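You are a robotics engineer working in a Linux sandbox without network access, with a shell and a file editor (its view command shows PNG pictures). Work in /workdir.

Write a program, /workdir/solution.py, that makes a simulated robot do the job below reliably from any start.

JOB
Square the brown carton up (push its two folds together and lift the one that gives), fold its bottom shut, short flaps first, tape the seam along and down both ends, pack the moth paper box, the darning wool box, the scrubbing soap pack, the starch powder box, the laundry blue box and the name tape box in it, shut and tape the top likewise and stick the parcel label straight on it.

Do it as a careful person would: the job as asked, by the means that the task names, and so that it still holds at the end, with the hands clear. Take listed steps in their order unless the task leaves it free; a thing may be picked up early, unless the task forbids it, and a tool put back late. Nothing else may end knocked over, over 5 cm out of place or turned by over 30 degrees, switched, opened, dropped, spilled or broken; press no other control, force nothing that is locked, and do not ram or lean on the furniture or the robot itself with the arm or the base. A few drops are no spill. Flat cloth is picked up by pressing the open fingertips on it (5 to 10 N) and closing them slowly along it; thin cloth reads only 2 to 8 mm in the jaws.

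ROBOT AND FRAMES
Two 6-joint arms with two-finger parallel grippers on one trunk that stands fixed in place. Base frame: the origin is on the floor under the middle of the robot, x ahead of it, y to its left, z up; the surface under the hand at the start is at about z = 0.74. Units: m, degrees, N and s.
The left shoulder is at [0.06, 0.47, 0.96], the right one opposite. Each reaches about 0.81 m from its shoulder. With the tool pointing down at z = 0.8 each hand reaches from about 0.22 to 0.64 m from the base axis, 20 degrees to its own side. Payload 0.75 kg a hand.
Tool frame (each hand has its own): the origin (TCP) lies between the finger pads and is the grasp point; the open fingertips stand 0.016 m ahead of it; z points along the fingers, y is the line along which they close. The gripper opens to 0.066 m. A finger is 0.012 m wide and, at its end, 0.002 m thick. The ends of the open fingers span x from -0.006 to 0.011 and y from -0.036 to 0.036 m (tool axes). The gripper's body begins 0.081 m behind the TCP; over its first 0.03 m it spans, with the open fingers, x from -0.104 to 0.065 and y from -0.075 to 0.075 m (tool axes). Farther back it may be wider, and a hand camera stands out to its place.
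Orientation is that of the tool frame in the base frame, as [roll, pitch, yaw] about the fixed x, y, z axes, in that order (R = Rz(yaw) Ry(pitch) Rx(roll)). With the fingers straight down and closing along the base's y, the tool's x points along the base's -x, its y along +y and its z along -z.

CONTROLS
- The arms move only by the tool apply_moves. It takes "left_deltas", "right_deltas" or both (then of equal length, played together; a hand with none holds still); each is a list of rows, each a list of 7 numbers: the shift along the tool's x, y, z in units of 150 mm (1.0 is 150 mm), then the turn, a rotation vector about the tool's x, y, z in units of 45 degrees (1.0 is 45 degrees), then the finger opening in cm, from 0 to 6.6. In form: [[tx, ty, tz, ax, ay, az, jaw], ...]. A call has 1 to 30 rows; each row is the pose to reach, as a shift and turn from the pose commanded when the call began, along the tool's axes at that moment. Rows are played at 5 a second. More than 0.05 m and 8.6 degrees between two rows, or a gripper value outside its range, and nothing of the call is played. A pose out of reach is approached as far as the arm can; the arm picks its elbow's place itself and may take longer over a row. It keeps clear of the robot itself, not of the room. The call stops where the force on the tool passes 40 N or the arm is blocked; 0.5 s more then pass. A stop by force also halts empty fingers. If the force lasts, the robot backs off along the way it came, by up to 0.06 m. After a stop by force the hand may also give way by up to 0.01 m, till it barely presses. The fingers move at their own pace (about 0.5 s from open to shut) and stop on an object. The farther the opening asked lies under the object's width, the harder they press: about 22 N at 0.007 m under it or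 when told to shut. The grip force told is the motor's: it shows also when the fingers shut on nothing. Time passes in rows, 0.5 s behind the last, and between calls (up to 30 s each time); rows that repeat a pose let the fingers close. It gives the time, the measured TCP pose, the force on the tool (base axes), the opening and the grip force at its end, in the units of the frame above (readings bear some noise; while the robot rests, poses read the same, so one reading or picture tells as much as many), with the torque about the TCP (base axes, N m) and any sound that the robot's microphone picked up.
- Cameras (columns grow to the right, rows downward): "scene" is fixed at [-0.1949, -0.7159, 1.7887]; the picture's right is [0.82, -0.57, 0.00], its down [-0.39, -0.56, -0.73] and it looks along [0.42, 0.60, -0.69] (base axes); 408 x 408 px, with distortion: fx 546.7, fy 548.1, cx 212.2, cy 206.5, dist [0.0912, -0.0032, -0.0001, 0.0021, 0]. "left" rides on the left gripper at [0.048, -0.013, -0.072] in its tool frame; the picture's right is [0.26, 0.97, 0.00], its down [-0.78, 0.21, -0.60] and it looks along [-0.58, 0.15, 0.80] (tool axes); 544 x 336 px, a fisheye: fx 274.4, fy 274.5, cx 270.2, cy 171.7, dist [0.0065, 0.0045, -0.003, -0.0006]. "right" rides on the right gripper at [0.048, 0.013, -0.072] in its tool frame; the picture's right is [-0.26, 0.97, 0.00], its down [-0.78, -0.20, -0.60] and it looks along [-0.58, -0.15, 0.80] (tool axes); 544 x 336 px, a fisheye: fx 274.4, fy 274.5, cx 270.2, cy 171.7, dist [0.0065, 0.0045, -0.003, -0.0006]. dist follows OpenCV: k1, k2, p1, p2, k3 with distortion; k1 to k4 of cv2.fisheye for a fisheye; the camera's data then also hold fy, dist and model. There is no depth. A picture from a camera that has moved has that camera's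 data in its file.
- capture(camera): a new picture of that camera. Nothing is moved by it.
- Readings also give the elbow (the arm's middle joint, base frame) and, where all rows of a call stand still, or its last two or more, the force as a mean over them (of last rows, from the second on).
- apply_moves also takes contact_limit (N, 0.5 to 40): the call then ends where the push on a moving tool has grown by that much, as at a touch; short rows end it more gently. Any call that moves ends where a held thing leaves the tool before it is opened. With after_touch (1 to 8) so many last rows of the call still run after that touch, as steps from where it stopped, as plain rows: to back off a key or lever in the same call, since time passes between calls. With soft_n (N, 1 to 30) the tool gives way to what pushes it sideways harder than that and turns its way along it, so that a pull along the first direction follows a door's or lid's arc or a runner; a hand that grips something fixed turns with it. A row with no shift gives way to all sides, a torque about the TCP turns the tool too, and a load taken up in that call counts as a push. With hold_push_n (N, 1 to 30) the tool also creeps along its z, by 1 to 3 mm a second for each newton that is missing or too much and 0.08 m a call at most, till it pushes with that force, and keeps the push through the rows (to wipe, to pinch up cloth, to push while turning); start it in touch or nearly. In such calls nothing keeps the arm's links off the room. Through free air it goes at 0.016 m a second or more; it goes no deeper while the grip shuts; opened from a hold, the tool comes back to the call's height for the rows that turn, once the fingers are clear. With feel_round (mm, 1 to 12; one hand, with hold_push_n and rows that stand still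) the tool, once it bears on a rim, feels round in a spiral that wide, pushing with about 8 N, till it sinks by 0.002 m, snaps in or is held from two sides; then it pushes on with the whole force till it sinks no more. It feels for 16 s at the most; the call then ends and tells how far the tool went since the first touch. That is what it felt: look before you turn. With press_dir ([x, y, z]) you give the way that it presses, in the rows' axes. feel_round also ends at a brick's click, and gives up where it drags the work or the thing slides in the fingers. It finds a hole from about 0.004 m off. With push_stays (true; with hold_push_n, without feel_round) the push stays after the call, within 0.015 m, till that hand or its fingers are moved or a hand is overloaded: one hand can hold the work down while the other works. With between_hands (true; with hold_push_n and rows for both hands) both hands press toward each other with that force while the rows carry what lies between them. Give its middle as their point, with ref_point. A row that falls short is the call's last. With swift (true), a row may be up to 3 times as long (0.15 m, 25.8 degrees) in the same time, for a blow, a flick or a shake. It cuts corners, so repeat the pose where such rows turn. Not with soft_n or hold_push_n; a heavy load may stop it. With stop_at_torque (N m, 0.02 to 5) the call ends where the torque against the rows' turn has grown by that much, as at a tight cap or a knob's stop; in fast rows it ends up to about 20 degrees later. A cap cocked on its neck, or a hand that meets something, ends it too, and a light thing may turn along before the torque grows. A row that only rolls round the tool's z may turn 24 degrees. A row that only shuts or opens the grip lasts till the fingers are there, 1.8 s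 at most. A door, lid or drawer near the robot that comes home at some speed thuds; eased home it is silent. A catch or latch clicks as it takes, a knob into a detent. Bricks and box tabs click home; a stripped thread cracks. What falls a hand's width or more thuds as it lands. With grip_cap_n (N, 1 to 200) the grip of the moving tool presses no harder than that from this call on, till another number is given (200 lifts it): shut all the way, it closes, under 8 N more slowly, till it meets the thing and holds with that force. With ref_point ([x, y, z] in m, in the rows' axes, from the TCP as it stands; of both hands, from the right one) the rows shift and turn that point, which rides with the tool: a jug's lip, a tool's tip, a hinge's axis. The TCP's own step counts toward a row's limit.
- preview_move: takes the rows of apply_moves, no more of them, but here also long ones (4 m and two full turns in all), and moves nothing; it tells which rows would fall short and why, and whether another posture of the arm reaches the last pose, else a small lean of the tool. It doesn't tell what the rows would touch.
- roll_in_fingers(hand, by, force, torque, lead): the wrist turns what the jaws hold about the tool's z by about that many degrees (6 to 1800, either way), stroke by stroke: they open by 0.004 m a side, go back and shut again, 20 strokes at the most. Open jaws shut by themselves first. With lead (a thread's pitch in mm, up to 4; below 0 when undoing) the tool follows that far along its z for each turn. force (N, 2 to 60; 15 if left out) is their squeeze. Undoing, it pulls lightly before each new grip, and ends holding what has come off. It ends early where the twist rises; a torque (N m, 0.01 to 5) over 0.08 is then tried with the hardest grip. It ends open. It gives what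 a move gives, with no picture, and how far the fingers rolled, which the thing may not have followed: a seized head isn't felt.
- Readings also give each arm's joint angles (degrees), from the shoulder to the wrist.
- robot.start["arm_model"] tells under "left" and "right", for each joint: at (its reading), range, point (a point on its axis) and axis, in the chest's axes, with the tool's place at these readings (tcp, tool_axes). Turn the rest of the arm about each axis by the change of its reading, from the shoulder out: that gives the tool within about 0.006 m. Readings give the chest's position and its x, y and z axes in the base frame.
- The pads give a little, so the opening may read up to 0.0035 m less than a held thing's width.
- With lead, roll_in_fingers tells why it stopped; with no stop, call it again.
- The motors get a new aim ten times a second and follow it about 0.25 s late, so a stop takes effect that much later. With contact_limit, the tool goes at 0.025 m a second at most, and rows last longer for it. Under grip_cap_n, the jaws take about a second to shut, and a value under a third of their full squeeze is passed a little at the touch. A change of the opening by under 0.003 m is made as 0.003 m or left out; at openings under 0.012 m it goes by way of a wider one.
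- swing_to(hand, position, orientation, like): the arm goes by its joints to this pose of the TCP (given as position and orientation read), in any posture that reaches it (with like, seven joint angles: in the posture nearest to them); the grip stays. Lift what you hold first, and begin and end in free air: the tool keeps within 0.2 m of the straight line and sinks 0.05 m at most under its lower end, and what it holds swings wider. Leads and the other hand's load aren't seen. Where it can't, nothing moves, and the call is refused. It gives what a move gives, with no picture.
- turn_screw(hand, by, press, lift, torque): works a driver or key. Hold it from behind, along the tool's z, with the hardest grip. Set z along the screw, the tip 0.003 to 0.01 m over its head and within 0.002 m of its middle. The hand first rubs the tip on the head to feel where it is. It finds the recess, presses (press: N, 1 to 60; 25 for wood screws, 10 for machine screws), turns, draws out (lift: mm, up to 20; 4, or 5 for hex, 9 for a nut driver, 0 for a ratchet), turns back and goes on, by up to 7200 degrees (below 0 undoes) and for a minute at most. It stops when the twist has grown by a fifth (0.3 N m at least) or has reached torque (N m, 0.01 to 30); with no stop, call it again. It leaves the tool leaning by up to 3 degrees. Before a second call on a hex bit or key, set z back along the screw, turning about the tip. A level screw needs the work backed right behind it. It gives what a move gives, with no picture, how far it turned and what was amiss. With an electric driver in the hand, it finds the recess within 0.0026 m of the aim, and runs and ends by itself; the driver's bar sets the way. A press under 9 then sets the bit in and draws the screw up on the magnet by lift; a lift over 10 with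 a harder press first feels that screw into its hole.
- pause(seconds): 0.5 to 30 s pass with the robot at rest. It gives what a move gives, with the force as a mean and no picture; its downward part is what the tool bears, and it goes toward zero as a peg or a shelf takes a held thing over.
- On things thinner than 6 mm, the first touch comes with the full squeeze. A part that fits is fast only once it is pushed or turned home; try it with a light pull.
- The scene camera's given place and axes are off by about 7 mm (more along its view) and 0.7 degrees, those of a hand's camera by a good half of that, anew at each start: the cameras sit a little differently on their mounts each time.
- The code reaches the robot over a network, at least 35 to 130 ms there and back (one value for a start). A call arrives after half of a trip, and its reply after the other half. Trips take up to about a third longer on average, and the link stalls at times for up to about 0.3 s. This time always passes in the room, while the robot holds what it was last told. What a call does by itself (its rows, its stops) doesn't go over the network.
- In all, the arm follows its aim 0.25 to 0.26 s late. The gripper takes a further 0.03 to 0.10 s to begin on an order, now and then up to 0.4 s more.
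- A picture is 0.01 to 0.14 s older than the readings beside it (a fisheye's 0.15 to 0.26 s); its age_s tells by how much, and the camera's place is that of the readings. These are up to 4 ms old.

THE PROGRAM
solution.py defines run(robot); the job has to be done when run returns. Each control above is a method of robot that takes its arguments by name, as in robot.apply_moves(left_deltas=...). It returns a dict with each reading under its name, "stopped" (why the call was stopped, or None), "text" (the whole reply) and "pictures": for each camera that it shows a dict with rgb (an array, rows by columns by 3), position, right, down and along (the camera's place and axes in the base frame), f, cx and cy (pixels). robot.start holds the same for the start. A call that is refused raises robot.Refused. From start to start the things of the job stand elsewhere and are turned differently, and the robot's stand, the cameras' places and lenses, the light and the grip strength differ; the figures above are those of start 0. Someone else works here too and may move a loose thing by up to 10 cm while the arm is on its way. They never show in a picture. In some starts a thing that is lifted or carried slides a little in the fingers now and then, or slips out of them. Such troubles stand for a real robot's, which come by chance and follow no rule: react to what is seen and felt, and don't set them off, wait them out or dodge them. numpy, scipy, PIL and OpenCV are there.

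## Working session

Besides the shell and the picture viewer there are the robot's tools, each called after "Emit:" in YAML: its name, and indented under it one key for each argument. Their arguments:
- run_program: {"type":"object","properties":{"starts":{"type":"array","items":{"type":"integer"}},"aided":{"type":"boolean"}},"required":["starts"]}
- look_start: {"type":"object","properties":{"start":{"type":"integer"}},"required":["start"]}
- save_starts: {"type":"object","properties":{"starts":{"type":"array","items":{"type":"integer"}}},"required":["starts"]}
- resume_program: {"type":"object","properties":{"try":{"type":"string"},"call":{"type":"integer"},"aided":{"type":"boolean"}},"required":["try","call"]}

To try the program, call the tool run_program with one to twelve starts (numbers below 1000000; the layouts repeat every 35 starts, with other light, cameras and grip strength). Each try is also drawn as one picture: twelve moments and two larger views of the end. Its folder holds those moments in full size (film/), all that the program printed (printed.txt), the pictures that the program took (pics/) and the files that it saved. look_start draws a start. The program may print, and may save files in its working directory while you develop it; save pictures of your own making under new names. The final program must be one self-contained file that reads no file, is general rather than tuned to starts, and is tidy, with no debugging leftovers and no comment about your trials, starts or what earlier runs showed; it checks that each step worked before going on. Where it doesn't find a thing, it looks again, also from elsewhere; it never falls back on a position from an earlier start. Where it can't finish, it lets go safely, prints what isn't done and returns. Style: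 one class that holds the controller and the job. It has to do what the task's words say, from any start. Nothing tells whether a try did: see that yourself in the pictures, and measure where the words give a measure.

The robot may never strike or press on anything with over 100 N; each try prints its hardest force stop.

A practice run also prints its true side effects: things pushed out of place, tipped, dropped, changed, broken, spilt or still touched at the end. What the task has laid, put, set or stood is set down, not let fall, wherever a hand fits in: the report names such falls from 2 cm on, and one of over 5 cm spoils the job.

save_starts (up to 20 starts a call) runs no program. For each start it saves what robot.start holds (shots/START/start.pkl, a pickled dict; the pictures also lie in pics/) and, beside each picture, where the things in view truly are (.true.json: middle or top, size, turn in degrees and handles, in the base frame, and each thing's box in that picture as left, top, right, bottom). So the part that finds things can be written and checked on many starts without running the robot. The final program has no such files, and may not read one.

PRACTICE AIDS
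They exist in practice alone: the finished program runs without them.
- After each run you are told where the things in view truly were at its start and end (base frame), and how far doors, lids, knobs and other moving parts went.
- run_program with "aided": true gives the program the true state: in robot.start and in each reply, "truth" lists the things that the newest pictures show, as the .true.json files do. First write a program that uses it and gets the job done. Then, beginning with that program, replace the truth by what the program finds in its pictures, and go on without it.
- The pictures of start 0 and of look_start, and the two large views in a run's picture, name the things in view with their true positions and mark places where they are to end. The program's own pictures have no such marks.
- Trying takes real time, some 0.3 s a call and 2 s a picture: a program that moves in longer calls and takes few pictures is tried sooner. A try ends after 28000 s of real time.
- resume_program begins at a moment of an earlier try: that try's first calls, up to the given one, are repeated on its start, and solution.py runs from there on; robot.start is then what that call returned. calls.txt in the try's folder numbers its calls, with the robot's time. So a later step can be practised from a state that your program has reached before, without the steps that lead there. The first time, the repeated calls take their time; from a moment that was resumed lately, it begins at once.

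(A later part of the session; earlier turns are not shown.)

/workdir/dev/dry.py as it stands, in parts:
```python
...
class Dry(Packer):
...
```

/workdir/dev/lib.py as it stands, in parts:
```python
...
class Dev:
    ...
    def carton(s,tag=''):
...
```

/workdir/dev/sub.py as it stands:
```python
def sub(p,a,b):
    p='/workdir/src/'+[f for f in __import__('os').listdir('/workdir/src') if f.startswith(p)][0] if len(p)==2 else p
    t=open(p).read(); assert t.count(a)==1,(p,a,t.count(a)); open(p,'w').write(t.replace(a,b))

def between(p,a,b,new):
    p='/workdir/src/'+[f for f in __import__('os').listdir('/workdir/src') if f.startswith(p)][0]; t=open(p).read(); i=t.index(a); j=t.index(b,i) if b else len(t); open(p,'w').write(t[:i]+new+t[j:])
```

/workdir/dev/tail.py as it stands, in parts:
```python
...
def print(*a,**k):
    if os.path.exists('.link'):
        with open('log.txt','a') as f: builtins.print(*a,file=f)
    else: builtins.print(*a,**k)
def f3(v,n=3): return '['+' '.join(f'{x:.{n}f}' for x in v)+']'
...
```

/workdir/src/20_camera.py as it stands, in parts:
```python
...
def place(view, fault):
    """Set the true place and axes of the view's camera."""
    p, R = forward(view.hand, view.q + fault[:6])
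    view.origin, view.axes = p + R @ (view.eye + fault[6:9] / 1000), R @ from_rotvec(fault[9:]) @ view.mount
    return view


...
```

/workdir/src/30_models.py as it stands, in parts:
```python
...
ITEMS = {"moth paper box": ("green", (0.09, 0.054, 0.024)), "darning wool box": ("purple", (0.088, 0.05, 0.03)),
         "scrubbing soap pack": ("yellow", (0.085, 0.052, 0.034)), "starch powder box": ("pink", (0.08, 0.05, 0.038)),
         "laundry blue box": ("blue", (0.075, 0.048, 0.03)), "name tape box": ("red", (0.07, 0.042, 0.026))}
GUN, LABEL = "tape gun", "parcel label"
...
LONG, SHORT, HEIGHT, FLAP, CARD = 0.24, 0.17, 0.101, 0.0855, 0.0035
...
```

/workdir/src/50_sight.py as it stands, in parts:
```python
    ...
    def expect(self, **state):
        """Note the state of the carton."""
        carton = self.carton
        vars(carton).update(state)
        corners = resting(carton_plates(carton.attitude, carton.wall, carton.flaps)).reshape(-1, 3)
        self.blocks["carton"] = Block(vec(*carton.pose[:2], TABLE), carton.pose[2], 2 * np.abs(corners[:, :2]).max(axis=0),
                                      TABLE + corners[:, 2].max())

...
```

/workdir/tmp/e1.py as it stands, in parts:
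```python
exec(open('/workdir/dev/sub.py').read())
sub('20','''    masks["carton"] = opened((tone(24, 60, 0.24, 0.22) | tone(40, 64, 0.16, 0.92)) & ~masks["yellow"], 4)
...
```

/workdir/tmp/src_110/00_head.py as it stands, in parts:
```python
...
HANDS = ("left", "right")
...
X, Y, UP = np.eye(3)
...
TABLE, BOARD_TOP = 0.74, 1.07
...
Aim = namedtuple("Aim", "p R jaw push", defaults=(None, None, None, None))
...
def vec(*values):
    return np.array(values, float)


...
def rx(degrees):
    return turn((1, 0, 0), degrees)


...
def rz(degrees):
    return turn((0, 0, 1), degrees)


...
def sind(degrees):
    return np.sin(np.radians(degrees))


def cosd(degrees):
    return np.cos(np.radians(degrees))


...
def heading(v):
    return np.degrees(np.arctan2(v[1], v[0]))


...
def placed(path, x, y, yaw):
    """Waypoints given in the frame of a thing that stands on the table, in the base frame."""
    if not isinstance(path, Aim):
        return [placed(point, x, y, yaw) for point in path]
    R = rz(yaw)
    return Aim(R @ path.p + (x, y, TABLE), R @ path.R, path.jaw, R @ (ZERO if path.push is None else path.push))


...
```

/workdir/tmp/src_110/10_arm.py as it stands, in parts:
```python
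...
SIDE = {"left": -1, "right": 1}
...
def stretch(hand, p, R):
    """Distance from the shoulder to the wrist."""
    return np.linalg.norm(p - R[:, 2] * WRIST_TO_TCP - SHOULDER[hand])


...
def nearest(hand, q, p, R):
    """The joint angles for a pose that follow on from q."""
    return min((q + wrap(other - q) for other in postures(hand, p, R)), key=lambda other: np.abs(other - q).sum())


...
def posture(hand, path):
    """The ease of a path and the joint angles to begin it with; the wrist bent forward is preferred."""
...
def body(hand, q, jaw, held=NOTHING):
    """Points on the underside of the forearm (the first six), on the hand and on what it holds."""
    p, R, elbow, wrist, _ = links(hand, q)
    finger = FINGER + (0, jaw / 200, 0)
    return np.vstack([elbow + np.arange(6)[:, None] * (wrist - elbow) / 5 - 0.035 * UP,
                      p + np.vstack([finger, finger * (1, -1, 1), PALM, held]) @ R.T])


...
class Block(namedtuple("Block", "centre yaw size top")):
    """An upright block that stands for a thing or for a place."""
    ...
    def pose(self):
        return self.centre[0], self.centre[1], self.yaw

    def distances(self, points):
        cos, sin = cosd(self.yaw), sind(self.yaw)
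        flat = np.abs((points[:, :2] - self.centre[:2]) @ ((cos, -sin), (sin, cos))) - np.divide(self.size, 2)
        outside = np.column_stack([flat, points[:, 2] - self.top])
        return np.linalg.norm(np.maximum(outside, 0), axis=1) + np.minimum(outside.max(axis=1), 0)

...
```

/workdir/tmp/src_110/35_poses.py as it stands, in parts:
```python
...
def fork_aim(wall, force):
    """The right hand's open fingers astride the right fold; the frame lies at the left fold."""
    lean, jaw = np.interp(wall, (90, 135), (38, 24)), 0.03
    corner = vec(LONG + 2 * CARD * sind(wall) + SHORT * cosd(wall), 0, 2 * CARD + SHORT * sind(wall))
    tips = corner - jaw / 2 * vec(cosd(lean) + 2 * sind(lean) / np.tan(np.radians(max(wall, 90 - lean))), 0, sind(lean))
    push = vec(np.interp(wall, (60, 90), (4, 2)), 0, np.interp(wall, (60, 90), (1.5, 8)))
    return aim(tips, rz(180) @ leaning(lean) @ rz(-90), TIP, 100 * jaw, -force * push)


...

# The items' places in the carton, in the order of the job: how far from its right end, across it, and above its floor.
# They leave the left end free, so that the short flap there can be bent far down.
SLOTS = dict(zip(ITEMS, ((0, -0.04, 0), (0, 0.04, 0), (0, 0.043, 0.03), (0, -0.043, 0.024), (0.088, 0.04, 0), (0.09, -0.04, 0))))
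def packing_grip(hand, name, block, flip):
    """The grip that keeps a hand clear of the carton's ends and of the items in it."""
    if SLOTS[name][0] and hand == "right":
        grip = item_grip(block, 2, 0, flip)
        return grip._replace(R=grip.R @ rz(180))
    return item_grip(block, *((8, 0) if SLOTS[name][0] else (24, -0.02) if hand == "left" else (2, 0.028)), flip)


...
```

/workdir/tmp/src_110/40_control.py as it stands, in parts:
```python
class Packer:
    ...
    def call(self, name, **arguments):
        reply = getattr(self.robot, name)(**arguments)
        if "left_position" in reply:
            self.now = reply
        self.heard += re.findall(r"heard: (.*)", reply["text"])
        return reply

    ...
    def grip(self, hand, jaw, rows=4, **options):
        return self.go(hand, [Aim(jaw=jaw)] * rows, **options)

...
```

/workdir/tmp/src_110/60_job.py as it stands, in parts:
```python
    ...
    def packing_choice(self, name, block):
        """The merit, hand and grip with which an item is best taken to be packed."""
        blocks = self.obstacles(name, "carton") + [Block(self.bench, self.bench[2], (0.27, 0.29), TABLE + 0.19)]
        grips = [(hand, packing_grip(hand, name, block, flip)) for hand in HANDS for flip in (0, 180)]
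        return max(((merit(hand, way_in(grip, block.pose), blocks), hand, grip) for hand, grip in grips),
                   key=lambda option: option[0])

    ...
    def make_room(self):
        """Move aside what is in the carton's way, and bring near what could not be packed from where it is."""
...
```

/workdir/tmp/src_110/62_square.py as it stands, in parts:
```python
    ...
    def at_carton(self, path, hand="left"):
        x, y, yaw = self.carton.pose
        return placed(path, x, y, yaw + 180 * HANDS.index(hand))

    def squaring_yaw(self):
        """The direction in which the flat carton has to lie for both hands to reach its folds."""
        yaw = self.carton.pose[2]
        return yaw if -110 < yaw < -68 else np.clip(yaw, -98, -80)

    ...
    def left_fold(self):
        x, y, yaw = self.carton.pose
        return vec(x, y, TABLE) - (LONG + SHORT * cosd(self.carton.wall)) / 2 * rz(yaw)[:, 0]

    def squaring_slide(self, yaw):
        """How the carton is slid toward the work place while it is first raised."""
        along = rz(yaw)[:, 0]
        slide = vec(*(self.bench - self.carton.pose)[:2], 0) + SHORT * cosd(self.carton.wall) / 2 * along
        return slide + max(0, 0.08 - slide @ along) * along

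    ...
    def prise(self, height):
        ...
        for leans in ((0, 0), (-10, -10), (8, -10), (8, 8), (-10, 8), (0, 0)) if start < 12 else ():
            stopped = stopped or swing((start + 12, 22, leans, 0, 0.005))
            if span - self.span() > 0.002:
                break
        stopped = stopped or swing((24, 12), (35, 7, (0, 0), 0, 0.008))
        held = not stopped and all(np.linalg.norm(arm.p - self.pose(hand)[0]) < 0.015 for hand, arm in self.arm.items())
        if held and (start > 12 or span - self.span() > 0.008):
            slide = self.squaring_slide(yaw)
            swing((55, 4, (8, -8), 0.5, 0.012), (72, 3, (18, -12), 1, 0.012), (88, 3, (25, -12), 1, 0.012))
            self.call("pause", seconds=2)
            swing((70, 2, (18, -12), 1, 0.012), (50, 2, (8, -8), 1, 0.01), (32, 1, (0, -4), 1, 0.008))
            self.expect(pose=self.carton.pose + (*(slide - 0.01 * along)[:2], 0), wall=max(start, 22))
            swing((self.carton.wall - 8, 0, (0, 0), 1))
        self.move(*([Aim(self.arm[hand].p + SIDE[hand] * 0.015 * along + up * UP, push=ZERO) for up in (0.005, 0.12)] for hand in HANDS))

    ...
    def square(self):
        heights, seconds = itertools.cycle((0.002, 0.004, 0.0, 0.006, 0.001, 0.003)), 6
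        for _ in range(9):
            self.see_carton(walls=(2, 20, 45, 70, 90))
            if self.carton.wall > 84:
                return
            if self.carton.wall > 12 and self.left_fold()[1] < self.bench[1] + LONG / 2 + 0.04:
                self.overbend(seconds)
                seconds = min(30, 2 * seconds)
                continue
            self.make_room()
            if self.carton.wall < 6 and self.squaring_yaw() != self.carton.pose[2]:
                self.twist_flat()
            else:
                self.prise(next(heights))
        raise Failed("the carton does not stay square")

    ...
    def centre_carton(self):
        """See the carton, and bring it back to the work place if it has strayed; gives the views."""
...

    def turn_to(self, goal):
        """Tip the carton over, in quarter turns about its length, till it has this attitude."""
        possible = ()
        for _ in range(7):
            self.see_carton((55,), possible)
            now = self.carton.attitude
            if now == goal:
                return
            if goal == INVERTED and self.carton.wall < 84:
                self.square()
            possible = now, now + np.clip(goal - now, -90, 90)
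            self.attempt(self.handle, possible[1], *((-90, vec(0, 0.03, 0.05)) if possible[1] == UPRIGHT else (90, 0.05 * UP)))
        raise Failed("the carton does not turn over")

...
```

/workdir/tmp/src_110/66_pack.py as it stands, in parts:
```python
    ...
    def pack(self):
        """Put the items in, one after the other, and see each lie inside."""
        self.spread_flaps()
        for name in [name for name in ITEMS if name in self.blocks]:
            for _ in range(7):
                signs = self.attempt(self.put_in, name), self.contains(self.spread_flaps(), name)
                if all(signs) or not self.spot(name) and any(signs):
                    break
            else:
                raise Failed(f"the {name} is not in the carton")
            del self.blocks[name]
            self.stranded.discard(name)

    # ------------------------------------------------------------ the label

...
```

```bash
cd /workdir; cat src/40_control.py src/50_sight.py
```

```text
class Packer:
    """The controller of both arms and the steps of the job."""

    def __init__(self, robot):
        self.robot = robot
        self.now = robot.start
        self.arm = {hand: SimpleNamespace(jaw=6.6, load=None, held=NOTHING, thing=None, put_back=None, fault=np.zeros(12))
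                    for hand in HANDS}
        self.blocks = {"table": Block(vec(0.6, 0), 0, (3, 3), TABLE + 0.08),
                       "stand": Block(vec(-0.2, 0), 0, (0.74, 1.4), TABLE + 0.09),
                       "board": Block(vec(0.85, 0), 0, (0.4, 1.0), BOARD_TOP)}
        self.carton = SimpleNamespace(pose=None, attitude=LYING, wall=2.0, flaps=np.zeros((2, 4)), seen=np.zeros((2, 4)))
        self.free = self.bench = self.gun_home = self.gun_place = None
        self.cameras, self.heard, self.stranded = {}, [], set()
        for hand in HANDS:
            self.rest(hand)
            if hand in self.now.get("pictures", {}):
                view = view_of(hand, self.reading(hand), self.now["pictures"][hand])
                self.cameras[hand] = view.eye, view.mount

    # ------------------------------------------------------------ motion

    def call(self, name, **arguments):
        reply = getattr(self.robot, name)(**arguments)
        if "left_position" in reply:
            self.now = reply
        self.heard += re.findall(r"heard: (.*)", reply["text"])
        return reply

    def reading(self, hand):
        """The joint angles as they read; the tool's pose tells them more finely."""
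        q = np.delete(vec(*self.now[hand + "_joint angles"]), 2)
        R = Rotation.from_euler("xyz", self.now[hand + "_orientation"], degrees=True).as_matrix()
        return nearest(hand, q, vec(*self.now[hand + "_position"]), R) if abs(q[4]) > 8 else q

    def joints(self, hand):
        return self.reading(hand) + self.arm[hand].fault[:6]

    def pose(self, hand):
        return forward(hand, self.joints(hand))

    def point(self, hand, offset):
        p, R = self.pose(hand)
        return p + R @ np.asarray(offset, float)

    def width(self, hand):
        return self.now[hand + "_width"]

    def rest(self, hand):
        """Take the place where the arm has come to rest as its goal."""
        arm = self.arm[hand]
        arm.p, arm.R = self.pose(hand)
        arm.q, arm.push, arm.way, arm.trim = self.joints(hand), ZERO, np.zeros(6), np.zeros(6)
        arm.command = self.lead(hand, arm.q, arm.way, arm.push)

    def lead(self, hand, q, way, push):
        """The pose to command so that the soft joints come to rest at q and press with `push`."""
        arm = self.arm[hand]
        give = sag(hand, q)
        if arm.load is not None:
            give = give + yielding(hand, q, -UP * arm.load[0], arm.load[1])
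        friction, pressing = JOINT_FRICTION + FRICTION_PER_SAG * np.abs(give), yielding(hand, q, push)
        if push.any():  # an arm that lags farther behind its command counts as blocked
            pressing *= min(1, 0.05 / np.linalg.norm(forward(hand, q + pressing)[0] - forward(hand, q)[0]))
        return forward(hand, q - arm.fault[:6] - give + way * friction + pressing + arm.trim)

    def play(self, tracks, **options):
        """Play rows of (joint angles, opening, push) for one or both hands; tells why they were stopped."""
        commands, origins = {hand: [] for hand in tracks}, []
        for index, rows in enumerate(zip(*tracks.values())):
            last = {hand: (commands[hand] or [self.arm[hand].command])[-1] for hand in tracks}
            goal = {}
            for hand, (q, jaw, push) in zip(tracks, rows):
                arm = self.arm[hand]
                arm.way = np.clip(arm.way + np.clip(2 * (q - arm.q) / 0.3, -2, 2), -1, 1)
                arm.q, arm.jaw, arm.push = q, jaw, push
                goal[hand] = self.lead(hand, q, arm.way, push)
            spin = {hand: rotvec(last[hand][1].T @ goal[hand][1]) for hand in tracks}
            count = max(1 + int(max(np.linalg.norm(goal[hand][0] - last[hand][0]) / 0.049,
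                                    np.linalg.norm(spin[hand]) / 8.4)) for hand in tracks)
            origins += [index] * count
            for hand in tracks:
                p, R = last[hand][:2]
                commands[hand] += [(p + t * (goal[hand][0] - p), R @ from_rotvec(t * spin[hand]), self.arm[hand].jaw)
                                   for t in np.arange(1, count + 1) / count]
        for first in range(0, len(origins), 30):
            rows = {}
            for hand in tracks:
                arm, part = self.arm[hand], commands[hand][first:first + 30]
                p, R = arm.command
                rows[hand + "_deltas"] = [[*map(float, R.T @ (there - p) / 0.15),
                                           *map(float, rotvec(R.T @ turned) / 45), float(jaw)]
                                          for there, turned, jaw in part]
                arm.command = part[-1][:2]
                arm.p, arm.R = forward(hand, arm.q)
            reply = self.call("apply_moves", **rows, **options)
            stopped = reply["stopped"] or next((note for note in ("out of reach", "now the measured") if note in reply["text"]), None)
            if stopped:
                done = origins[first + int(re.search(r"row (\d+)", reply["text"] + " row 1")[1]) - 1]
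                return self.resume({hand: track[max(done, 1):] for hand, track in tracks.items()}, stopped, options)
        return None

    def check_hold(self, hand):
        if self.arm[hand].thing and self.width(hand) < 0.012:
            raise Failed(f"the {self.arm[hand].thing} slipped out")

    def resume(self, tracks, stopped, options):
        """A stop halts both arms. The rest of the rows is played if empty fingers only lost touch with a thing."""
        halted = tracks if stopped == "out of reach" else HANDS
        goals = {hand: (arm.q, arm.jaw, arm.push) for hand, arm in self.arm.items() if hand in halted and hand not in tracks}
        for hand in halted:
            self.rest(hand)
            self.check_hold(hand)
        for hand, goal in goals.items():
            if goal[2].any():
                self.play({hand: [goal]})
        if "held thing" in stopped and not any(len(arm.held) for arm in self.arm.values()):
            return self.play(tracks, **options)
        if "passed its limit" in stopped:
            raise Failed("a hand ran into something")
        return stopped

    def move(self, left=None, right=None, step=0.03, swivel=5.5, **options):
        """Move one or both hands in straight lines through a waypoint each, or through lists of equal length."""
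        paths = {hand: [path] if isinstance(path, Aim) else path
                 for hand, path in zip(HANDS, (left, right)) if path is not None}
        tracks = {hand: [] for hand in paths}
        last = {hand: Aim(arm.p, arm.R, arm.jaw, arm.push) for hand, arm in self.arm.items() if hand in paths}
        for aims in zip(*paths.values()):
            goal = {hand: Aim(*(old if new is None else new for old, new in zip(last[hand], target)))
                    for hand, target in zip(paths, aims)}
            spin = {hand: rotvec(last[hand].R.T @ goal[hand].R) for hand in paths}
            count = max(1, *(int(np.ceil(max(np.linalg.norm(goal[hand].p - last[hand].p) / step,
                                             np.linalg.norm(spin[hand]) / swivel,
                                             np.linalg.norm(goal[hand].push - last[hand].push) / 3) - 1e-6))
                             for hand in paths))
            for hand, track in tracks.items():
                a, b = last[hand], goal[hand]
                for t in np.arange(1, count + 1) / count:
                    q = nearest(hand, track[-1][0] if track else self.arm[hand].q,
                                a.p + t * (b.p - a.p), a.R @ from_rotvec(t * spin[hand]))
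                    track.append((q, b.jaw, a.push + t * (b.push - a.push)))
            last = goal
        return self.play(tracks, **options)

    def go(self, hand, path, **options):
        return self.move(**{hand: path}, **options)

    def shift(self, hand, by, jaw=None, push=None, **options):
        return self.go(hand, Aim(self.arm[hand].p + by, None, jaw, push), **options)

    def room(self, hand, q):
        """How far an arm and what it holds stay from the other arm, from its own shoulder and from each block."""
        arm, other = self.arm[hand], self.arm[OTHER[hand]]
        points, others = body(hand, q, arm.jaw, arm.held), body(OTHER[hand], other.q, other.jaw, other.held)
        return np.append(cdist(points, others).min() - 0.04, clearances(hand, points, self.blocks.values()))

    def route(self, hand, goal):
        """What a way through free air lacks in room, and its corners in joint angles."""
        arm, ways = self.arm[hand], []

        def bent(q, like):
            return vec(*q[:4], arm.fault[4] + np.copysign(20.5, like[4]), q[5])

        starts = [arm.q] if abs(arm.q[4]) > 12 else [bent(arm.q, goal), bent(arm.q, -goal)]
        start = max(starts, key=lambda q: min(0.03, *self.room(hand, q)))
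        for lifts in itertools.product((0, 12, 25, 40), repeat=2):
            first, last = (q - vec(0, np.clip(q[1] + 95, 0, lift), 0, 0, 0, 0) for q, lift in zip((start, goal), lifts))
            if start[4] * goal[4] > 0:
                ways.append([start, first, last, goal])
            for station in (first[:3], last[:3], READY):
                before, after = (np.concatenate([station, q[3:]]) for q in (start, goal))
                if start[4] * goal[4] > 0:
                    ways.append([start, first, before, after, last, goal])
                    continue
                for q in (before, after):  # the wrist is stretched in a step of its own
                    ways.append([start, first, before, bent(q, start), bent(q, goal), after, last, goal])
        wanted = np.minimum(0.03, np.minimum(self.room(hand, start), self.room(hand, goal)) - 0.004)
        best = np.inf, None
        for way in sorted(ways, key=lambda way: sweep(np.diff(way, axis=0)).sum()):
            lack = 0
            for q in (q for a, b in zip(way, way[1:]) for q in np.linspace(a, b, 2 + int(sweep(b - a) / 4))[1:]):
                lack = max(lack, (wanted - self.room(hand, q)).max())
                if lack >= best[0]:
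                    break
            best = min(best, (lack, [arm.q, *way]), key=lambda pair: pair[0])
            if lack <= 0:
                break
        return best

    def travel(self, left=None, right=None):
        """Go through free air to given joint angles or to the start of a path. An idle hand makes way."""
        for hand, target in zip(HANDS, (left, right)):
            if target is None:
                continue
            arm, other = self.arm[hand], self.arm[OTHER[hand]]
            if not isinstance(target, np.ndarray):
                arm.jaw = arm.jaw if target[0].jaw is None else target[0].jaw
                easy, target = posture(hand, target)
                if easy < -0.7:
                    raise Failed(f"the {hand} hand does not reach")
            idle = not other.push.any() and not len(other.held) and (hand == "left" or left is None)
            lack, way = self.route(hand, target)
            if idle and target is not ASIDE and (lack > 0.01 or self.room(hand, target)[0] < 0.03):
                self.withdraw(OTHER[hand])
                way = self.route(hand, target)[1]
            stopped = self.follow(hand, way)
            for _ in range(2):
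                if stopped == "out of reach":
                    stopped = self.follow(hand, self.route(hand, target)[1])
            if stopped:
                raise Failed(f"the {hand} arm was held up on its way: {stopped}")

    def follow(self, hand, way):
        """Go straight from corner to corner in joint angles; no row falls where the wrist is stretched."""
        arm, track = self.arm[hand], []
        for a, b in zip(way, way[1:]):
            poses = [forward(hand, q) for q in np.linspace(a, b, 13)]
            pace = max(max(np.linalg.norm(end[0] - begin[0]) / 0.044, np.linalg.norm(rotvec(begin[1].T @ end[1])) / 7.5)
                       for begin, end in zip(poses, poses[1:]))
            count = int(np.ceil(max(12 * pace, np.abs(b - a).max() / 8) - 1e-6))
            track += list(np.linspace(a, b, 1 + (5 if a[4] * b[4] < 0 else count)))[1:]
        arm.trim = np.zeros(6)
        stopped = self.play({hand: [(q, arm.jaw, ZERO) for q in track + [way[-1]] * 2]})
        arm.command = self.lead(hand, self.joints(hand), arm.way, ZERO)
        return stopped

    def withdraw(self, hand):
        if sweep(self.arm[hand].q - ASIDE) > 5:
            self.travel(**{hand: ASIDE})

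    def settle(self, *hands, tolerance=0.0012, tries=2):
        """Take out what the joints lack of their goal."""
        for _ in range(tries):
            tracks = {}
            for hand in hands:
                arm = self.arm[hand]
                if np.linalg.norm(arm.p - self.pose(hand)[0]) > tolerance:
                    lack = arm.q - self.joints(hand)
                    lack[np.abs(lack) < 0.08] = 0
                    arm.way = np.clip(arm.way + SLACK * np.sign(lack), -1, 1)
                    arm.trim = np.clip(arm.trim + 0.8 * lack, -3, 3)
                    tracks[hand] = [(arm.q, arm.jaw, arm.push)] * 2
            if not tracks:
                return
            self.play(tracks)

    def grip(self, hand, jaw, rows=4, **options):
        return self.go(hand, [Aim(jaw=jaw)] * rows, **options)

    def touch(self, hand, by, limit=5):
        """Move until the tool meets something; tells whether it did."""
        return bool(self.shift(hand, by, step=0.004, contact_limit=limit))

    # ------------------------------------------------------------ seeing

    def capture(self, hand):
        picture = self.call("capture", camera=hand)["pictures"][hand]
        return place(view_of(hand, self.reading(hand), picture), self.arm[hand].fault)

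    def viewpoints(self, hand, target, distance, slants, turns, rolls):
        """Joint angles from which a hand's camera sees the target above the fingers."""
        eye, mount = self.cameras[hand]
        home = heading(SHOULDER[hand] - target)
        for slant, turned, roll in itertools.product(slants, turns, rolls):
            look = rz(home + turned) @ ry(slant) @ axes(-UP, X) @ rz(roll)
            R = look @ rx(-10) @ mount.T
            easy, q = posture(hand, [aim(target - distance * look[:, 2], R, eye)])
            if easy > 0.6 and q[4] > 0 and self.room(hand, q)[1:].min() > 0.03:
                yield q

    def view_from(self, hand, q):
        self.arm[hand].jaw = 6.6
        self.travel(**{hand: q})
        return self.capture(hand)

    def look(self, hand, target, distance=0.38, slants=(15, 30, 45), turns=(0, -25, 25), rolls=range(0, 360, 45)):
        """A view of the target from the posture that is nearest."""
        options = (list(self.viewpoints(hand, target, distance, slants, turns, rolls))
                   or list(self.viewpoints(hand, target, distance + 0.06, (10, 30, 50), (0, -40, 40), range(0, 360, 45))))
        if not options:
            raise Failed(f"the {hand} camera has no view of {np.round(target, 2)}")
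        return self.view_from(hand, min(options, key=lambda q: sweep(q - self.arm[hand].q)))

    def tour(self, hand, target, count=7):
        """Views of the target from postures that differ as much as they can."""
        options = list(self.viewpoints(hand, target, 0.37, (5, 25, 42), (-70, -35, 0, 35, 70), range(0, 360, 30)))
        chosen = [self.arm[hand].q]
        for _ in range(count):
            chosen.append(max(options, key=lambda q: min(np.linalg.norm((q - other) * JOINT_SWEEP) for other in chosen)))
        chosen, views = chosen[1:], []
        while chosen:
            chosen.sort(key=lambda q: sweep(q - self.arm[hand].q))
            views.append(self.view_from(hand, chosen.pop(0)))
        return views

    def calibrate(self):
        """Find the flat carton, and from many views of it how far each arm is from its readings."""
        flat = resting(carton_plates(LYING, self.carton.wall, self.carton.flaps))
        for attempt in range(3):
            views = [self.look(hand, vec(0.44, y, TABLE), 0.42, (10 + 10 * attempt, 30), (0,))
                     for hand, y in zip(HANDS, (0.15, -0.05))]
            cells = largest(chart(views, "carton") > 0.4)
            if len(cells) < 1500:
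                continue
            for hand in HANDS:
                self.withdraw(OTHER[hand])
                views += self.tour(hand, cells.mean(axis=0))
            sheet = cv2.morphologyEx(np.uint8(grown(chart(views, "carton") > 0.5, 3)), cv2.MORPH_OPEN,
                                     cv2.getStructuringElement(cv2.MORPH_ELLIPSE, (31, 31)))  # without the tape roll
            middle, size, angle = cv2.minAreaRect(np.float32(largest(sheet > 0)[:, :2]))
            yaw = wrap(angle + 90 * (size[0] > size[1]), 180) - 90

            def shape(x):
                for view in views:
                    place(view, x[3:].reshape(2, 12)[HANDS.index(view.hand)])
                return set_down(flat, *x[:3])

            _, x = fit(views, "carton", shape, [vec(*middle, yaw, *np.zeros(24))], vec(0.03, 0.03, 10, *FAULT_SPREAD, *FAULT_SPREAD))
            if sum(agreement([view], "carton", shape(x)) < 0.88 for view in views) <= 2 + 2 * attempt:
                for hand, fault in zip(HANDS, x[3:].reshape(2, 12)):
                    self.arm[hand].fault, self.arm[hand].q = fault, self.arm[hand].q + fault[:6]
                    self.arm[hand].p, self.arm[hand].R = forward(hand, self.arm[hand].q)
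                self.expect(pose=x[:3])
                return views
        raise Failed("the flat carton was not found")

    def survey(self):
        """Find the things, the board, the free part of the table and a place on it to work at."""
        views = self.calibrate()
        for hand, x, y in (("right", 0.42, -0.5), ("right", 0.55, -0.35), ("left", 0.42, 0.55), ("left", 0.55, 0.35)):
            views.append(self.look(hand, vec(x, y, TABLE), 0.42, (10, 25), (0,)))
        carton = under(self.blocks["carton"])
        self.free = chart(views, "table") > 0.3
        middle = np.abs(MAP[0, :, 1]) < 0.5
        edge = MAP[np.argmax((self.free & ~carton)[:, middle].sum(axis=1) > 0.6 * (~carton)[:, middle].sum(axis=1)), 0, 0]
        self.free = shrunk(grown(self.free | carton, 5), 5) & (MAP[..., 0] > edge)
        self.free &= cv2.erode(np.uint8(hulls(self.free)), np.ones((1, 13), np.uint8)) > 0
        self.bench = vec(max(0.38, edge + 0.07), 0.015, -86)
        white = (chart(views, "white") > 0.3) & ~self.free & (MAP[..., 0] > 0.6)
        board = largest(cv2.morphologyEx(np.uint8(grown(white, 3)), cv2.MORPH_OPEN, np.ones((3, 50), np.uint8)) > 0)
        if len(board):
            foot = board[board[:, 0] < board[:, 0].min() + 0.03]
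            low, high = foot.min(axis=0), foot.max(axis=0)
            self.blocks["board"] = Block(vec(low[0] + 0.15, (low[1] + high[1]) / 2), 0, (0.3, high[1] - low[1]), BOARD_TOP)
        for name in (GUN, LABEL, *ITEMS):
            if not any(self.accept(name, recognise(group, name)) for group in (views, *([view] for view in views[::-1]))):
                self.seek(name)
        self.blocks["table"] = self.blocks["table"]._replace(top=TABLE)
        self.gun_home = self.gun_place = self.blocks[GUN]
        self.free |= hulls(self.free) & np.any([under(self.blocks[name], 0.03) for name in (GUN, *ITEMS)], axis=0)

    def accept(self, name, block):
        """Note where a thing was seen, unless that is off the table or it was mistaken for a part of another."""
        if block is None or not on_map(hulls(self.free), block.centre[None])[0] or name != GUN and any(
                self.blocks[other].distances(block.centre[None])[0] < -0.02 for other in (GUN, "board", "carton") if other in self.blocks):
            return False
        self.blocks[name] = block
        if name == LABEL:
            self.blocks["feeder"] = block._replace(centre=block.centre + 0.0256 * rz(block.yaw)[:, 0], size=(0.118, 0.12))
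        return True

    def search(self, name):
        """Views in which a thing may show: first of where it was, then of all the table."""
        known = self.blocks.get(name)
        near = known.centre if known else vec(0.45, 0.4 if name in ITEMS else -0.4, TABLE)
        others = [vec(x, y, TABLE) for x in (0.38, 0.58) for y in (-0.55, -0.33, -0.11, 0.11, 0.33, 0.55)]
        for index, target in enumerate([near, near] + sorted(others, key=lambda other: np.linalg.norm(other - near))):
            yield self.look(HANDS[int(target[1] < 0)], target, rolls=range(index % 2 * 90, 360, 180))

    def spot(self, name):
        """Whether a thing is found on the table; what seems to lie behind the carton's walls is inside them."""
        walls = self.blocks["carton"]._replace(size=(LONG, SHORT), top=min(self.blocks["carton"].top, TABLE + HEIGHT))
        for view in self.search(name):
            block = recognise([view], name, self.blocks.get(name))
            if block and walls.distances(np.linspace(view.origin, block.centre, 40)).min() > 0 and self.accept(name, block):
                return True
        return False

    def seek(self, name):
        if not self.spot(name):
            raise Failed(f"the {name} was not found")

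    def seek_gun(self):
        """Find the gun; gives None if it lies on its plate, else the free end and the direction of its handle."""
        for view in self.search(GUN):
            if self.accept(GUN, recognise([view], GUN, self.blocks[GUN])):
                return None
            handle, views = find_handle([view]), []
            for turned in (-50, 50, 0):
                if handle and handle[0][1] < 0.15:
                    views.append(self.look("right", handle[0] + 0.08 * handle[1], 0.36, (20, 35), (turned, turned / 2)))
                    handle = find_handle(views)
            if views and self.accept(GUN, recognise(views, GUN)):
                return None
            if views and handle:
                self.blocks[GUN] = Block(handle[0] + 0.15 * handle[1], heading(handle[1]), GUN_SIZE[:2], handle[0][2] + 0.08)
                return handle
        raise Failed("the tape gun was not found")

    def see_seat(self):
        """How far the held gun has swung and slid in the fingers, as the left camera sees it."""
        p, R = self.pose("right")
        for turned in (12, 30):
            view = self.look("left", p + R @ in_fingers(ZERO, ZERO), 0.33, (45, 60), (turned,))
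            score, seat = fit([view], "gun", lambda seat: [p + in_fingers(corners, seat) @ R.T for corners in GUN_SHAPE],
                              GUN_SEAT + vec((0, 0, 0), (8, 0.015, 0), (-10, -0.01, 0), (0, 0.04, 0)), vec(8, 0.015, 0.005), 0.85)
            if score > 0.7:
                return seat
        return GUN_SEAT

    def expect(self, **state):
        """Note the state of the carton."""
        carton = self.carton
        vars(carton).update(state)
        corners = resting(carton_plates(carton.attitude, carton.wall, carton.flaps)).reshape(-1, 3)
        self.blocks["carton"] = Block(vec(*carton.pose[:2], TABLE), carton.pose[2], 2 * np.abs(corners[:, :2]).max(axis=0),
                                      TABLE + corners[:, 2].max())

    def see_carton(self, walls=(), attitudes=()):
        """Measure the carton's place and the angles of its walls and of the flaps that are up; gives the views.

        If it is not as expected, these other wall angles and attitudes are tried."""
        carton = self.carton
        guesses = [carton.flaps] + [carton.seen] * bool(np.abs(carton.flaps - carton.seen).max() > 15)
        for attempt in range(3):
            middle = vec(*carton.pose[:2], (TABLE + self.blocks["carton"].top) / 2)
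            views = [self.look(hand, middle, 0.4 + 0.02 * attempt, (25, 40), ((0, -25, 25), (-40,), (40,))[attempt])
                     for hand in HANDS]
            poses = [carton.pose] + [(*spot, carton.pose[2] + turned) for turned in (0, -35, 35, 80)
                                     for spot in spots(views, "carton", middle[2] - TABLE, len(views))]
            starts = [(*pose, wall) for pose in poses for wall in (carton.wall, *walls)]
            for attitude in (carton.attitude, *attitudes):
                score, pose, wall, flaps = max((measure_carton(views, attitude, starts, flaps) for flaps in guesses),
                                               key=lambda option: option[0])
                if score > 0.8:
                    self.expect(pose=pose, attitude=attitude, wall=wall, flaps=flaps, seen=flaps.copy())
                    return views
        raise Failed("the carton is not as it should be")
```

```bash
cd /workdir; cat tmp/fk.py; cat dev/tail.py | head -120; cat dev/dryall.sh
```

```text
exec(open('/workdir/dev/dry.py').read().split("if __name__")[0])
for n in range(35):
    d=Dry(n); yaw=d.squaring_yaw(); along,far,_=rz(yaw).T; d.carton.pose[2]=yaw; sl=d.squaring_slide(yaw)
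    d.expect(pose=d.carton.pose+(*(sl-.0*along)[:2],0),wall=13); o=[]
    for aside,flip in ((0,0),(.015,0),(.03,0),(0,180),(.03,180)):
        fold=d.left_fold()-aside*far+.012*X
        P=placed([fork_aim(a,0) for a in (13,13,30,60,93,137)],*fold[:2],yaw); P[0]=P[0]._replace(p=P[0].p+.045*along+.003*UP)
        P=[p._replace(R=p.R@rz(flip)) for p in P]
        o.append('%.1f/%.1f'%(merit('right',P,[d.blocks['feeder'],d.blocks[LABEL]]),posture('right',P)[0]))
    if o[0][:3]!='1.0' or n==0: print(n,'yaw %.0f'%yaw,f3(d.blocks['feeder'].centre[:2]),*o)


# ======================================================================= practice only
import pickle, json, os, builtins, traceback
A=np.array
def print(*a,**k):
    if os.path.exists('.link'):
        with open('log.txt','a') as f: builtins.print(*a,file=f)
    else: builtins.print(*a,**k)
def f3(v,n=3): return '['+' '.join(f'{x:.{n}f}' for x in v)+']'
def conv(x,out):
    if out and isinstance(x,(Block,Aim)): return ('@'+type(x).__name__,*x)
    if not out and type(x) is tuple and x and isinstance(x[0],str) and x[0][0]=='@': return globals()[x[0][1:]](*x[1:])
    if callable(x): return None
    if type(x) is dict: return {k:conv(v,out) for k,v in x.items()}
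    if type(x) is list: return [conv(v,out) for v in x]
    if type(x) is SimpleNamespace: return SimpleNamespace(**conv(vars(x),out))
    return x
class Dev(Packer):
    def __init__(s,robot,state=None):
        s.n=0; s.T={}; s.last=[]; s.loud=True; Packer.__init__(s,robot); s.note(robot.start)
        if state:
            st=conv(pickle.load(open('/workdir/runs/'+state+'.state','rb')),False); s.loud=True
            for h in HANDS: vars(s.arm[h]).update(vars(st['arm'][h]))
            vars(s.carton).update(vars(st.pop('carton'))); st.pop('arm'); s.__dict__.update(st)
            s.gun_place=s.gun_place or s.blocks.get(GUN)
            if 'B' in st: s.blocks={k:Block(*b) for k,b in st['B'].items()}
    def note(s,r):
        for t in r.get('truth') or []: s.T[t['name']]=t
    def call(s,name,**kw):
        r=Packer.call(s,name,**kw); s.n+=1; s.note(r); s.reply=r
        if name=='apply_moves':
            x=[l for l in r['text'].split('\n') if not l.startswith(('time','left_','right_','chest','left joints allow','right joints allow','stops so far')) and 'as much as was asked' not in l]
            if x and not (s.quiet and all('heard' in l for l in x)): print('  >>',s.n,' | '.join(x)[:150])
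        return r
    def play(s,tracks,**kw):
        for h,t in tracks.items():
            if not t: return None
            Q=A([s.arm[h].q]+[x[0] for x in t]); w=[]
            if min(margin(q) for q in Q)<1.5: w.append('LIMIT '+f3(min(Q,key=margin),0))
            if np.abs(np.diff(Q,axis=0)).max()>25: w.append('JUMP')
            if max(stretch(h,*forward(h,q)) for q in Q)>REACH-1e-4: w.append('REACH')
            if w: print('  !!',s.n,h,*w)
        q0={h:nearest(h,s.arm[h].q,*s.pose(h)) for h in tracks}; st=Packer.play(s,tracks,**kw)
        with open('data.pkl','ab') as f:
            for h in tracks: a=s.arm[h]; pickle.dump(dict(n=s.n,h=h,st=st,rows=len(tracks[h]),q=a.q,way=a.way,trim=a.trim,push=a.push,q0=q0[h],qm=nearest(h,a.q,*s.pose(h)),qc=nearest(h,a.q,*a.command),F=s.now[h+'_wrist_force']),f)
        if s.film and s.n>=s.film: s.snap('f')
        return st
    film=0; quiet=False
    def save(s,name):
        pickle.dump(conv({k:v for k,v in s.__dict__.items() if k not in('robot','now','reply')},True),open(name+'.state','wb')); print('CHECKPOINT',name,'call',s.n)
    def show(s,tag='',hands=HANDS):
        for h in ([hands] if isinstance(hands,str) else hands):
            p,R=s.pose(h); a=s.arm[h]
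            print(f"{s.n} {tag} {h[0].upper()} p{f3(p)} e{f3((p-a.p)*1000,0)} r{f3(rotvec(R@a.R.T),0)} F{f3(s.now[h+'_wrist_force'],0)} w{s.width(h)*1000:.1f} q{f3(a.q[3:],0)}")
    def capture(s,h):
        v=Packer.capture(s,h); s.last=s.reply.get('truth') or []; cv2.imwrite(f'v{s.n:04d}{h[0]}.png',s.reply['pictures'][h]['rgb'][:,:,::-1])
        pickle.dump(dict(hand=h,q=v.q,pic={k:x for k,x in s.reply['pictures'][h].items() if k!='rgb'},fault=s.arm[h].fault,truth=s.last,way=s.arm[h].way,load=s.arm[h].load,w=s.width(h),tag=getattr(s,'tag','')),open(f'v{s.n:04d}{h[0]}.pkl','wb')); v.n=s.n
        return v
    def pic(s,cam,name=None):
        r=s.call('capture',camera=cam); p=r['pictures'][cam]
        if name: s.keep(p,name,r.get('truth'))
        s.last=r.get('truth') or []
        return p
    def keep(s,p,name,truth=None):
        cv2.imwrite(f'{name}.png',p['rgb'][:,:,::-1]); json.dump({k:(v.tolist() if hasattr(v,'tolist') else v) for k,v in p.items() if k!='rgb'}|{'truth':truth,'read':{k:v for k,v in s.now.items() if k.startswith(('left_','right_'))}},open(name+'.json','w'))
    def tell(s,tag=''):
        o=[]
        for t in s.last:
            n=t['name']
            if n=='brown carton': o.append(f"C{f3(t['centre'])} yaw{t['yaw']} tilt{t['tilt']}")
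            elif n.startswith('brown carton') and 'now' in t and (abs(t['now'])>3 or 'wall' in n): o.append(''.join(w[:2] for w in n.split()[2:4])+f"={t['now']:.0f}")
            elif n=='brown carton inside': o.append('in'+f3(t['top'])+f" y{t['yaw']:.0f}")
            elif n=='red tape gun' and t['centre'][2]>0.772: o.append(f"G{f3(t['centre'])} yaw{t['yaw']} tilt{t['tilt']} h{t.get('handles')}")
        print('   T',tag,' '.join(sorted(o)))
    def wall(s):
        a=[180-t['now'] if 'back' in t['name'] else t['now'] for t in s.last if t['name'].endswith('wall') and 'now' in t]
        return a[0] if a else -1
    def snap(s,name,cams=('scene',)):
        seen={}
        for c in cams: s.pic(c,f'{s.n:03d}_{name}_{c[0]}'); seen.update({t['name']:t for t in s.last})
        s.last=list(seen.values()); s.tell(name)
    def accept(s,name,block):
        ok=Packer.accept(s,name,block); t=s.T.get('red '+name if name==GUN else name)
        if block is None: print('  see',s.n,name[:8],'NONE')
        elif t: print('  see',s.n,name[:8],'ok' if ok else 'REJ',f3(block.centre[:2]),'%.0f'%block.yaw,'err',f3((block.centre[:2]-t['centre'][:2])*1000,0),'%.0f'%wrap(block.yaw-t['yaw'],90),'' if name not in ITEMS or block.size[1]>.04 else 'ON SIDE')
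        else: print('  see',s.n,name[:8],'ok' if ok else 'REJ',f3(block.centre[:2]),'%.0f'%block.yaw)
        return ok
    def see_carton(s,*a,**k):
        V=Packer.see_carton(s,*a,**k); c=s.carton
        print('  carton',s.n,f3(c.pose[:2]),'%.0f'%c.pose[2],'wall %.0f'%c.wall,f3(s.upper_flaps(),0),'views',len(V)); s.tell()
        return V
    def steps(s,text):
        for st in text.split(','):
            st=st.strip(); s.insist(getattr(s,st.split("(")[0]),*(eval("("+st.split("(")[1].replace(";",",").replace(")",",)")) if "(" in st else ()))
    def insist(s,step,*a,**k):
        print(f"--- {step.__name__} call {s.n} t={s.now['time']:.0f}"); r=Packer.insist(s,step,*a,**dict(k,tries=s.TRIES))
        if step!=s.let_go and not any(x.put_back for x in s.arm.values()): s.save(f"c{s.n}")
        return r
    TRIES=3
    def travel(s,*a,**k):
        if s.n>s.LIMIT: raise KeyboardInterrupt
        return Packer.travel(s,*a,**k)
    LIMIT=1500
    def put_in(s,name):
        print('  put_in',name,s.n); Packer.put_in(s,name); s.save(f"c{s.n}")
    def contains(s,views,name):
        r=Packer.contains(s,views,name); t=s.T.get(name)
        print('  contains',name[:8],r,t and (f3(t['centre']),t['yaw'],t.get('tilt')))
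        s.tried=getattr(s,'tried',())+(name,); return r
    def taped(s,h):
        r=Packer.taped(s,h); print('  taped',s.n,h,r); return r
    def see_seat(s):
        r=Packer.see_seat(s); print('  seat',s.n,f3(r)); return r
    def seek_gun(s):
        r=Packer.seek_gun(s); t=s.T.get('red tape gun')
        if r: print('  handle',s.n,f3(r[0]+.064*r[1]),'%.0f'%heading(r[1]),t and (t.get('handles'),t['yaw'],t['tilt']))
        return r
    def tape_end(s,*a):
        print('  tape_end',s.n,a); s.save(f"c{s.n}"); Packer.tape_end(s,*a)
#!/bin/bash
cd /workdir; export OMP_NUM_THREADS=1; S=$(cat dev/steps.txt); L=(${@:-$(seq 0 34)}); A=(); B=(); for i in "${!L[@]}"; do (( i%2 )) && A+=(${L[$i]}) || B+=(${L[$i]}); done
(timeout 570 python3 dev/dry.py "$S" ${A[@]} > tmp/d0.txt 2>&1 &  timeout 570 python3 dev/dry.py "$S" ${B[@]} > tmp/d1.txt 2>&1; wait)
sort -n tmp/d0.txt tmp/d1.txt | sed 's/tapR tapR motL darL scrL staL lauL namL tapR tapR/../; s/fold_long_flaps.bend:.-other=-2//g; s/lay_label.take_label:r-feeder=-[0-9]*//; s/lay_label.take_label:r-table=-13//; s/  */ /g' | cut -c1-300
```

```bash
cd /workdir; cat dev/steps.txt; cat > tmp/rp.py <<'E'
exec(open('/workdir/dev/dry.py').read().split("if __name__")[0])
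d=Dry(34)
for bx,by in ((.38,.015),(.39,.015),(.39,-.045),(.38,-.045),(.38,-.03)):
  for hand in HANDS:
    o=[]
    for name in ITEMS:
        size=ITEMS[name][1]; block=Block(vec(.4,.4,TABLE),0,size[:2],TABLE+size[2]); grip=packing_grip(hand,name,block,0)
        d.carton.pose=vec(bx,by,-86)
        (behind, across, below), side = SLOTS[name], -SIDE[hand]
        height, flip = block.top - TABLE, rz(heading(grip.R[:, 2]))
        along, across = side * (LONG / 2 - behind - block.size[0] / 2), side * across
        def at(x, share, z, tilt):
            turned = rx(np.copysign(tilt, across)) @ flip
            return d.at_carton(Aim(vec(x, share * across, z) + turned @ (grip.p - UP * height / 2), turned @ grip.R), hand)
        z, entry = 2 * CARD + below + block.size[1] / 2 * sind(20) + height / 2 * cosd(20), along - 0.022 * side
        path = [at(0.4 * entry - 0.07, 0, 0.24, 0), at(0.4 * entry - 0.02, 0.25, 0.225, 5), at(0.6 * entry, 0.6, 0.16, 15),
                at(entry, 1, z + 0.04 + 0.03 * (not below), 20), at(entry, 1, z + 0.012, 20),at(along + 0.001 * side, 1, z, 20)]
        o.append('%s %.1f/%.3f'%(name[:3],posture(hand,path)[0],max(stretch(hand,p.p,p.R) for p in path)))
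    print(bx,by,hand[0],*o)
E
python3 tmp/rp.py
```

```text
make_room,square,turn_to(INVERTED),fold_flaps,tape,make_room,turn_to(UPRIGHT),pack,fold_flaps,tape,stick_label,return_gun
0.38 0.015 l mot 1.0/0.546 dar 1.0/0.518 scr 1.0/0.521 sta 1.0/0.549 lau 1.0/0.546 nam 1.0/0.555
0.38 0.015 r mot -0.6/0.612 dar -0.1/0.601 scr -0.1/0.602 sta -0.6/0.611 lau -0.3/0.604 nam -1.3/0.626
0.39 0.015 l mot 1.0/0.553 dar 1.0/0.524 scr 1.0/0.527 sta 1.0/0.556 lau 1.0/0.552 nam 1.0/0.562
0.39 0.015 r mot -0.9/0.617 dar -0.4/0.606 scr -0.4/0.607 sta -0.9/0.616 lau -0.5/0.610 nam -1.6/0.632
0.39 -0.045 l mot -0.1/0.600 dar 0.9/0.574 scr 1.0/0.577 sta -0.2/0.603 lau 0.1/0.596 nam -0.4/0.607
0.39 -0.045 r mot 1.0/0.573 dar 1.0/0.561 scr 1.0/0.562 sta 1.0/0.572 lau 1.0/0.565 nam 0.7/0.585
0.38 -0.045 l mot 0.2/0.594 dar 1.0/0.569 scr 1.0/0.572 sta 0.1/0.597 lau 0.4/0.591 nam -0.1/0.601
0.38 -0.045 r mot 1.0/0.567 dar 1.0/0.556 scr 1.0/0.557 sta 1.0/0.566 lau 1.0/0.559 nam 1.0/0.579
0.38 -0.03 l mot 0.6/0.582 dar 1.0/0.556 scr 1.0/0.559 sta 0.7/0.585 lau 1.0/0.579 nam 0.5/0.589
0.38 -0.03 r mot 1.0/0.578 dar 1.0/0.567 scr 1.0/0.568 sta 1.0/0.577 lau 1.0/0.570 nam 0.4/0.591
```

```bash
cd /workdir; python3 - <<'E'
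exec(open('dev/sub.py').read())
sub('35','''    lean, jaw = np.interp(wall, (90, 135), (38, 24)), 0.03
''','''    lean = np.interp(wall, (13, 25, 90, 135), (22, 38, 38, 24))  # steeper while low, to keep the palm off the feeder
    jaw = np.interp(wall, (13, 25), (0.048, 0.03))
''')
sub('62','''(88, 3, (25, -12), 1, 0.012))
            self.call("pause", seconds=2)''','''(90, 3, (25, -12), 1, 0.012))
            self.call("pause", seconds=5)''')
sub('62','''    def turn_to(self, goal):''','''    def work_at(self, y):
        """Shift the work place sideways, and the carton with it."""
        if y != self.bench[1]:
            self.bench = vec(self.bench[0], y, self.bench[2])
            self.make_room()
            self.centre_carton()

    def turn_to(self, goal):''')
sub('66','''            self.make_room()
        easy, hand, grip = self.packing_choice(name, self.blocks[name])
''','''            self.make_room()
        self.work_at(BENCH_Y[self.packing_choice(name, self.blocks[name])[1]])
        easy, hand, grip = self.packing_choice(name, self.blocks[name])
''')
sub('66','''            self.stranded.discard(name)
''','''            self.stranded.discard(name)
        self.work_at(BENCH_Y["left"])
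''')
sub('50','''edge + 0.07), 0.015, -86)''','''edge + 0.07), BENCH_Y["left"], -86)''')
sub('35','''# The items' places in the carton''','''# Where the carton stands for either hand to pack it; all other work is done at the left hand's place.
BENCH_Y = {"left": 0.015, "right": -0.045}
# The items' places in the carton''')
E
sed -i 's/for aside,flip in .*/for aside,flip in ((0,0),):/; s/(13,13,30,60,93,137)/(13,13,18,24,30,60,93,137)/' tmp/fk.py; python3 tmp/fk.py; dev/dryall.sh 34 6 24 0
```

```text
0 yaw -80 [0.366 -0.358] -0.2/1.0
24 yaw -90 [0.486 -0.355] -0.6/1.0
31 yaw -90 [0.486 -0.355] -0.6/1.0
32 yaw -72 [0.490 -0.369] -1.9/1.0
0 19s G0.60,-0.33,-60(e0.05) tapR scrL TWIST G0.60,-0.33,-45(e0.06) .. L-15/30/-1 tapR fold_long_flaps/bend:r-other=-6 
6 20s G0.60,-0.33,-15(e0.25) tapR RAKE-nam-l-l32-h1-35 NOTREADY-nam NOTREADY-nam tapR tapR RAKE-nam-l-l20-h1-90 namL scrL motL darL scrL staL lauL namL tapR tapR L0/20/1 tapR fold_long_flaps/bend:r-other=-6 
24 18s G0.60,-0.48,15(e-0.01) tapR namL .. L0/20/1 tapR fold_long_flaps/bend:r-other=-6 
34 22s G0.39,-0.66,-45(e0.01) tapR lauL NOTREADY-nam NOTREADY-nam HOME tapR tapR RAKE-nam-r-l40-h0-60 RAKE-nam-r-l26-h1-60 namR motL darL scrL staL lauL namR tapR tapR L0/20/1 fold_long_flaps/bend:r-other=-6 
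```

```bash
cd /workdir; cat > tmp/fk2.py <<'E'
exec(open('/workdir/dev/dry.py').read().split("if __name__")[0])
for n in (0,24,32):
  for wall in (13,22):
    d=Dry(n); yaw=d.squaring_yaw(); along,far,_=rz(yaw).T; d.carton.pose[2]=yaw; sl=d.squaring_slide(yaw)
    d.expect(pose=d.carton.pose+(*(sl-.0*along)[:2],0),wall=wall); o=[]
    fold=d.left_fold()+.012*X
    P=placed([fork_aim(a,0) for a in (wall,wall,24,30,60,93,137)],*fold[:2],yaw); P[0]=P[0]._replace(p=P[0].p+.045*along+.003*UP)
    e,q=posture('right',P)
    print(n,wall,'feeder',f3(d.blocks['feeder'].centre[:2]),'%.0f'%d.blocks['feeder'].yaw,'slide',f3(sl),'carton',f3(d.carton.pose))
    for p in P[:3]:
        q=nearest('right',q,p.p,p.R); B=body('right',q,p.jaw)
        for k in ('feeder',LABEL):
            D=d.blocks[k].distances(B); i=D.argmin()
            if D[i]<.012: print('   ',k,i,'%.3f'%D[i],f3((B[i]-p.p)@p.R),f3(B[i]))
E
python3 tmp/fk2.py
```

```text
0 13 feeder [0.366 -0.358] -32 slide [0.007 -0.283 0.000] carton [0.395 -0.069 -80.000]
    feeder 17 -0.002 [0.025 -0.048 -0.040] [0.434 -0.354 0.813]
0 22 feeder [0.366 -0.358] -32 slide [0.007 -0.283 0.000] carton [0.395 -0.069 -80.000]
    feeder 15 0.003 [0.015 -0.032 -0.015] [0.440 -0.330 0.812]
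24 13 feeder [0.486 -0.355] 0 slide [-0.020 -0.170 0.000] carton [0.380 -0.070 -90.000]
    feeder 16 0.010 [-0.022 -0.048 -0.040] [0.416 -0.355 0.813]
    parcel label 14 -0.004 [-0.013 -0.039 -0.015] [0.407 -0.338 0.793]
    feeder 16 0.010 [-0.022 -0.048 -0.040] [0.417 -0.310 0.810]
    parcel label 16 0.007 [-0.022 -0.048 -0.040] [0.417 -0.310 0.810]
24 22 feeder [0.486 -0.355] 0 slide [-0.020 -0.170 0.000] carton [0.380 -0.070 -90.000]
    parcel label 14 -0.003 [-0.013 -0.032 -0.015] [0.408 -0.333 0.812]
    parcel label 16 0.012 [-0.022 -0.041 -0.040] [0.416 -0.310 0.824]
32 13 feeder [0.490 -0.369] 5 slide [-0.020 -0.242 0.000] carton [0.406 -0.066 -72.000]
    feeder 15 -0.016 [0.015 -0.039 -0.015] [0.489 -0.324 0.793]
    parcel label 17 -0.002 [0.025 -0.048 -0.040] [0.485 -0.344 0.813]
    feeder 17 0.009 [0.025 -0.048 -0.040] [0.471 -0.301 0.810]
32 22 feeder [0.490 -0.369] 5 slide [-0.020 -0.242 0.000] carton [0.406 -0.066 -72.000]
    feeder 14 -0.003 [-0.013 -0.032 -0.015] [0.514 -0.311 0.812]
    parcel label 15 0.011 [0.015 -0.032 -0.015] [0.488 -0.320 0.812]
```

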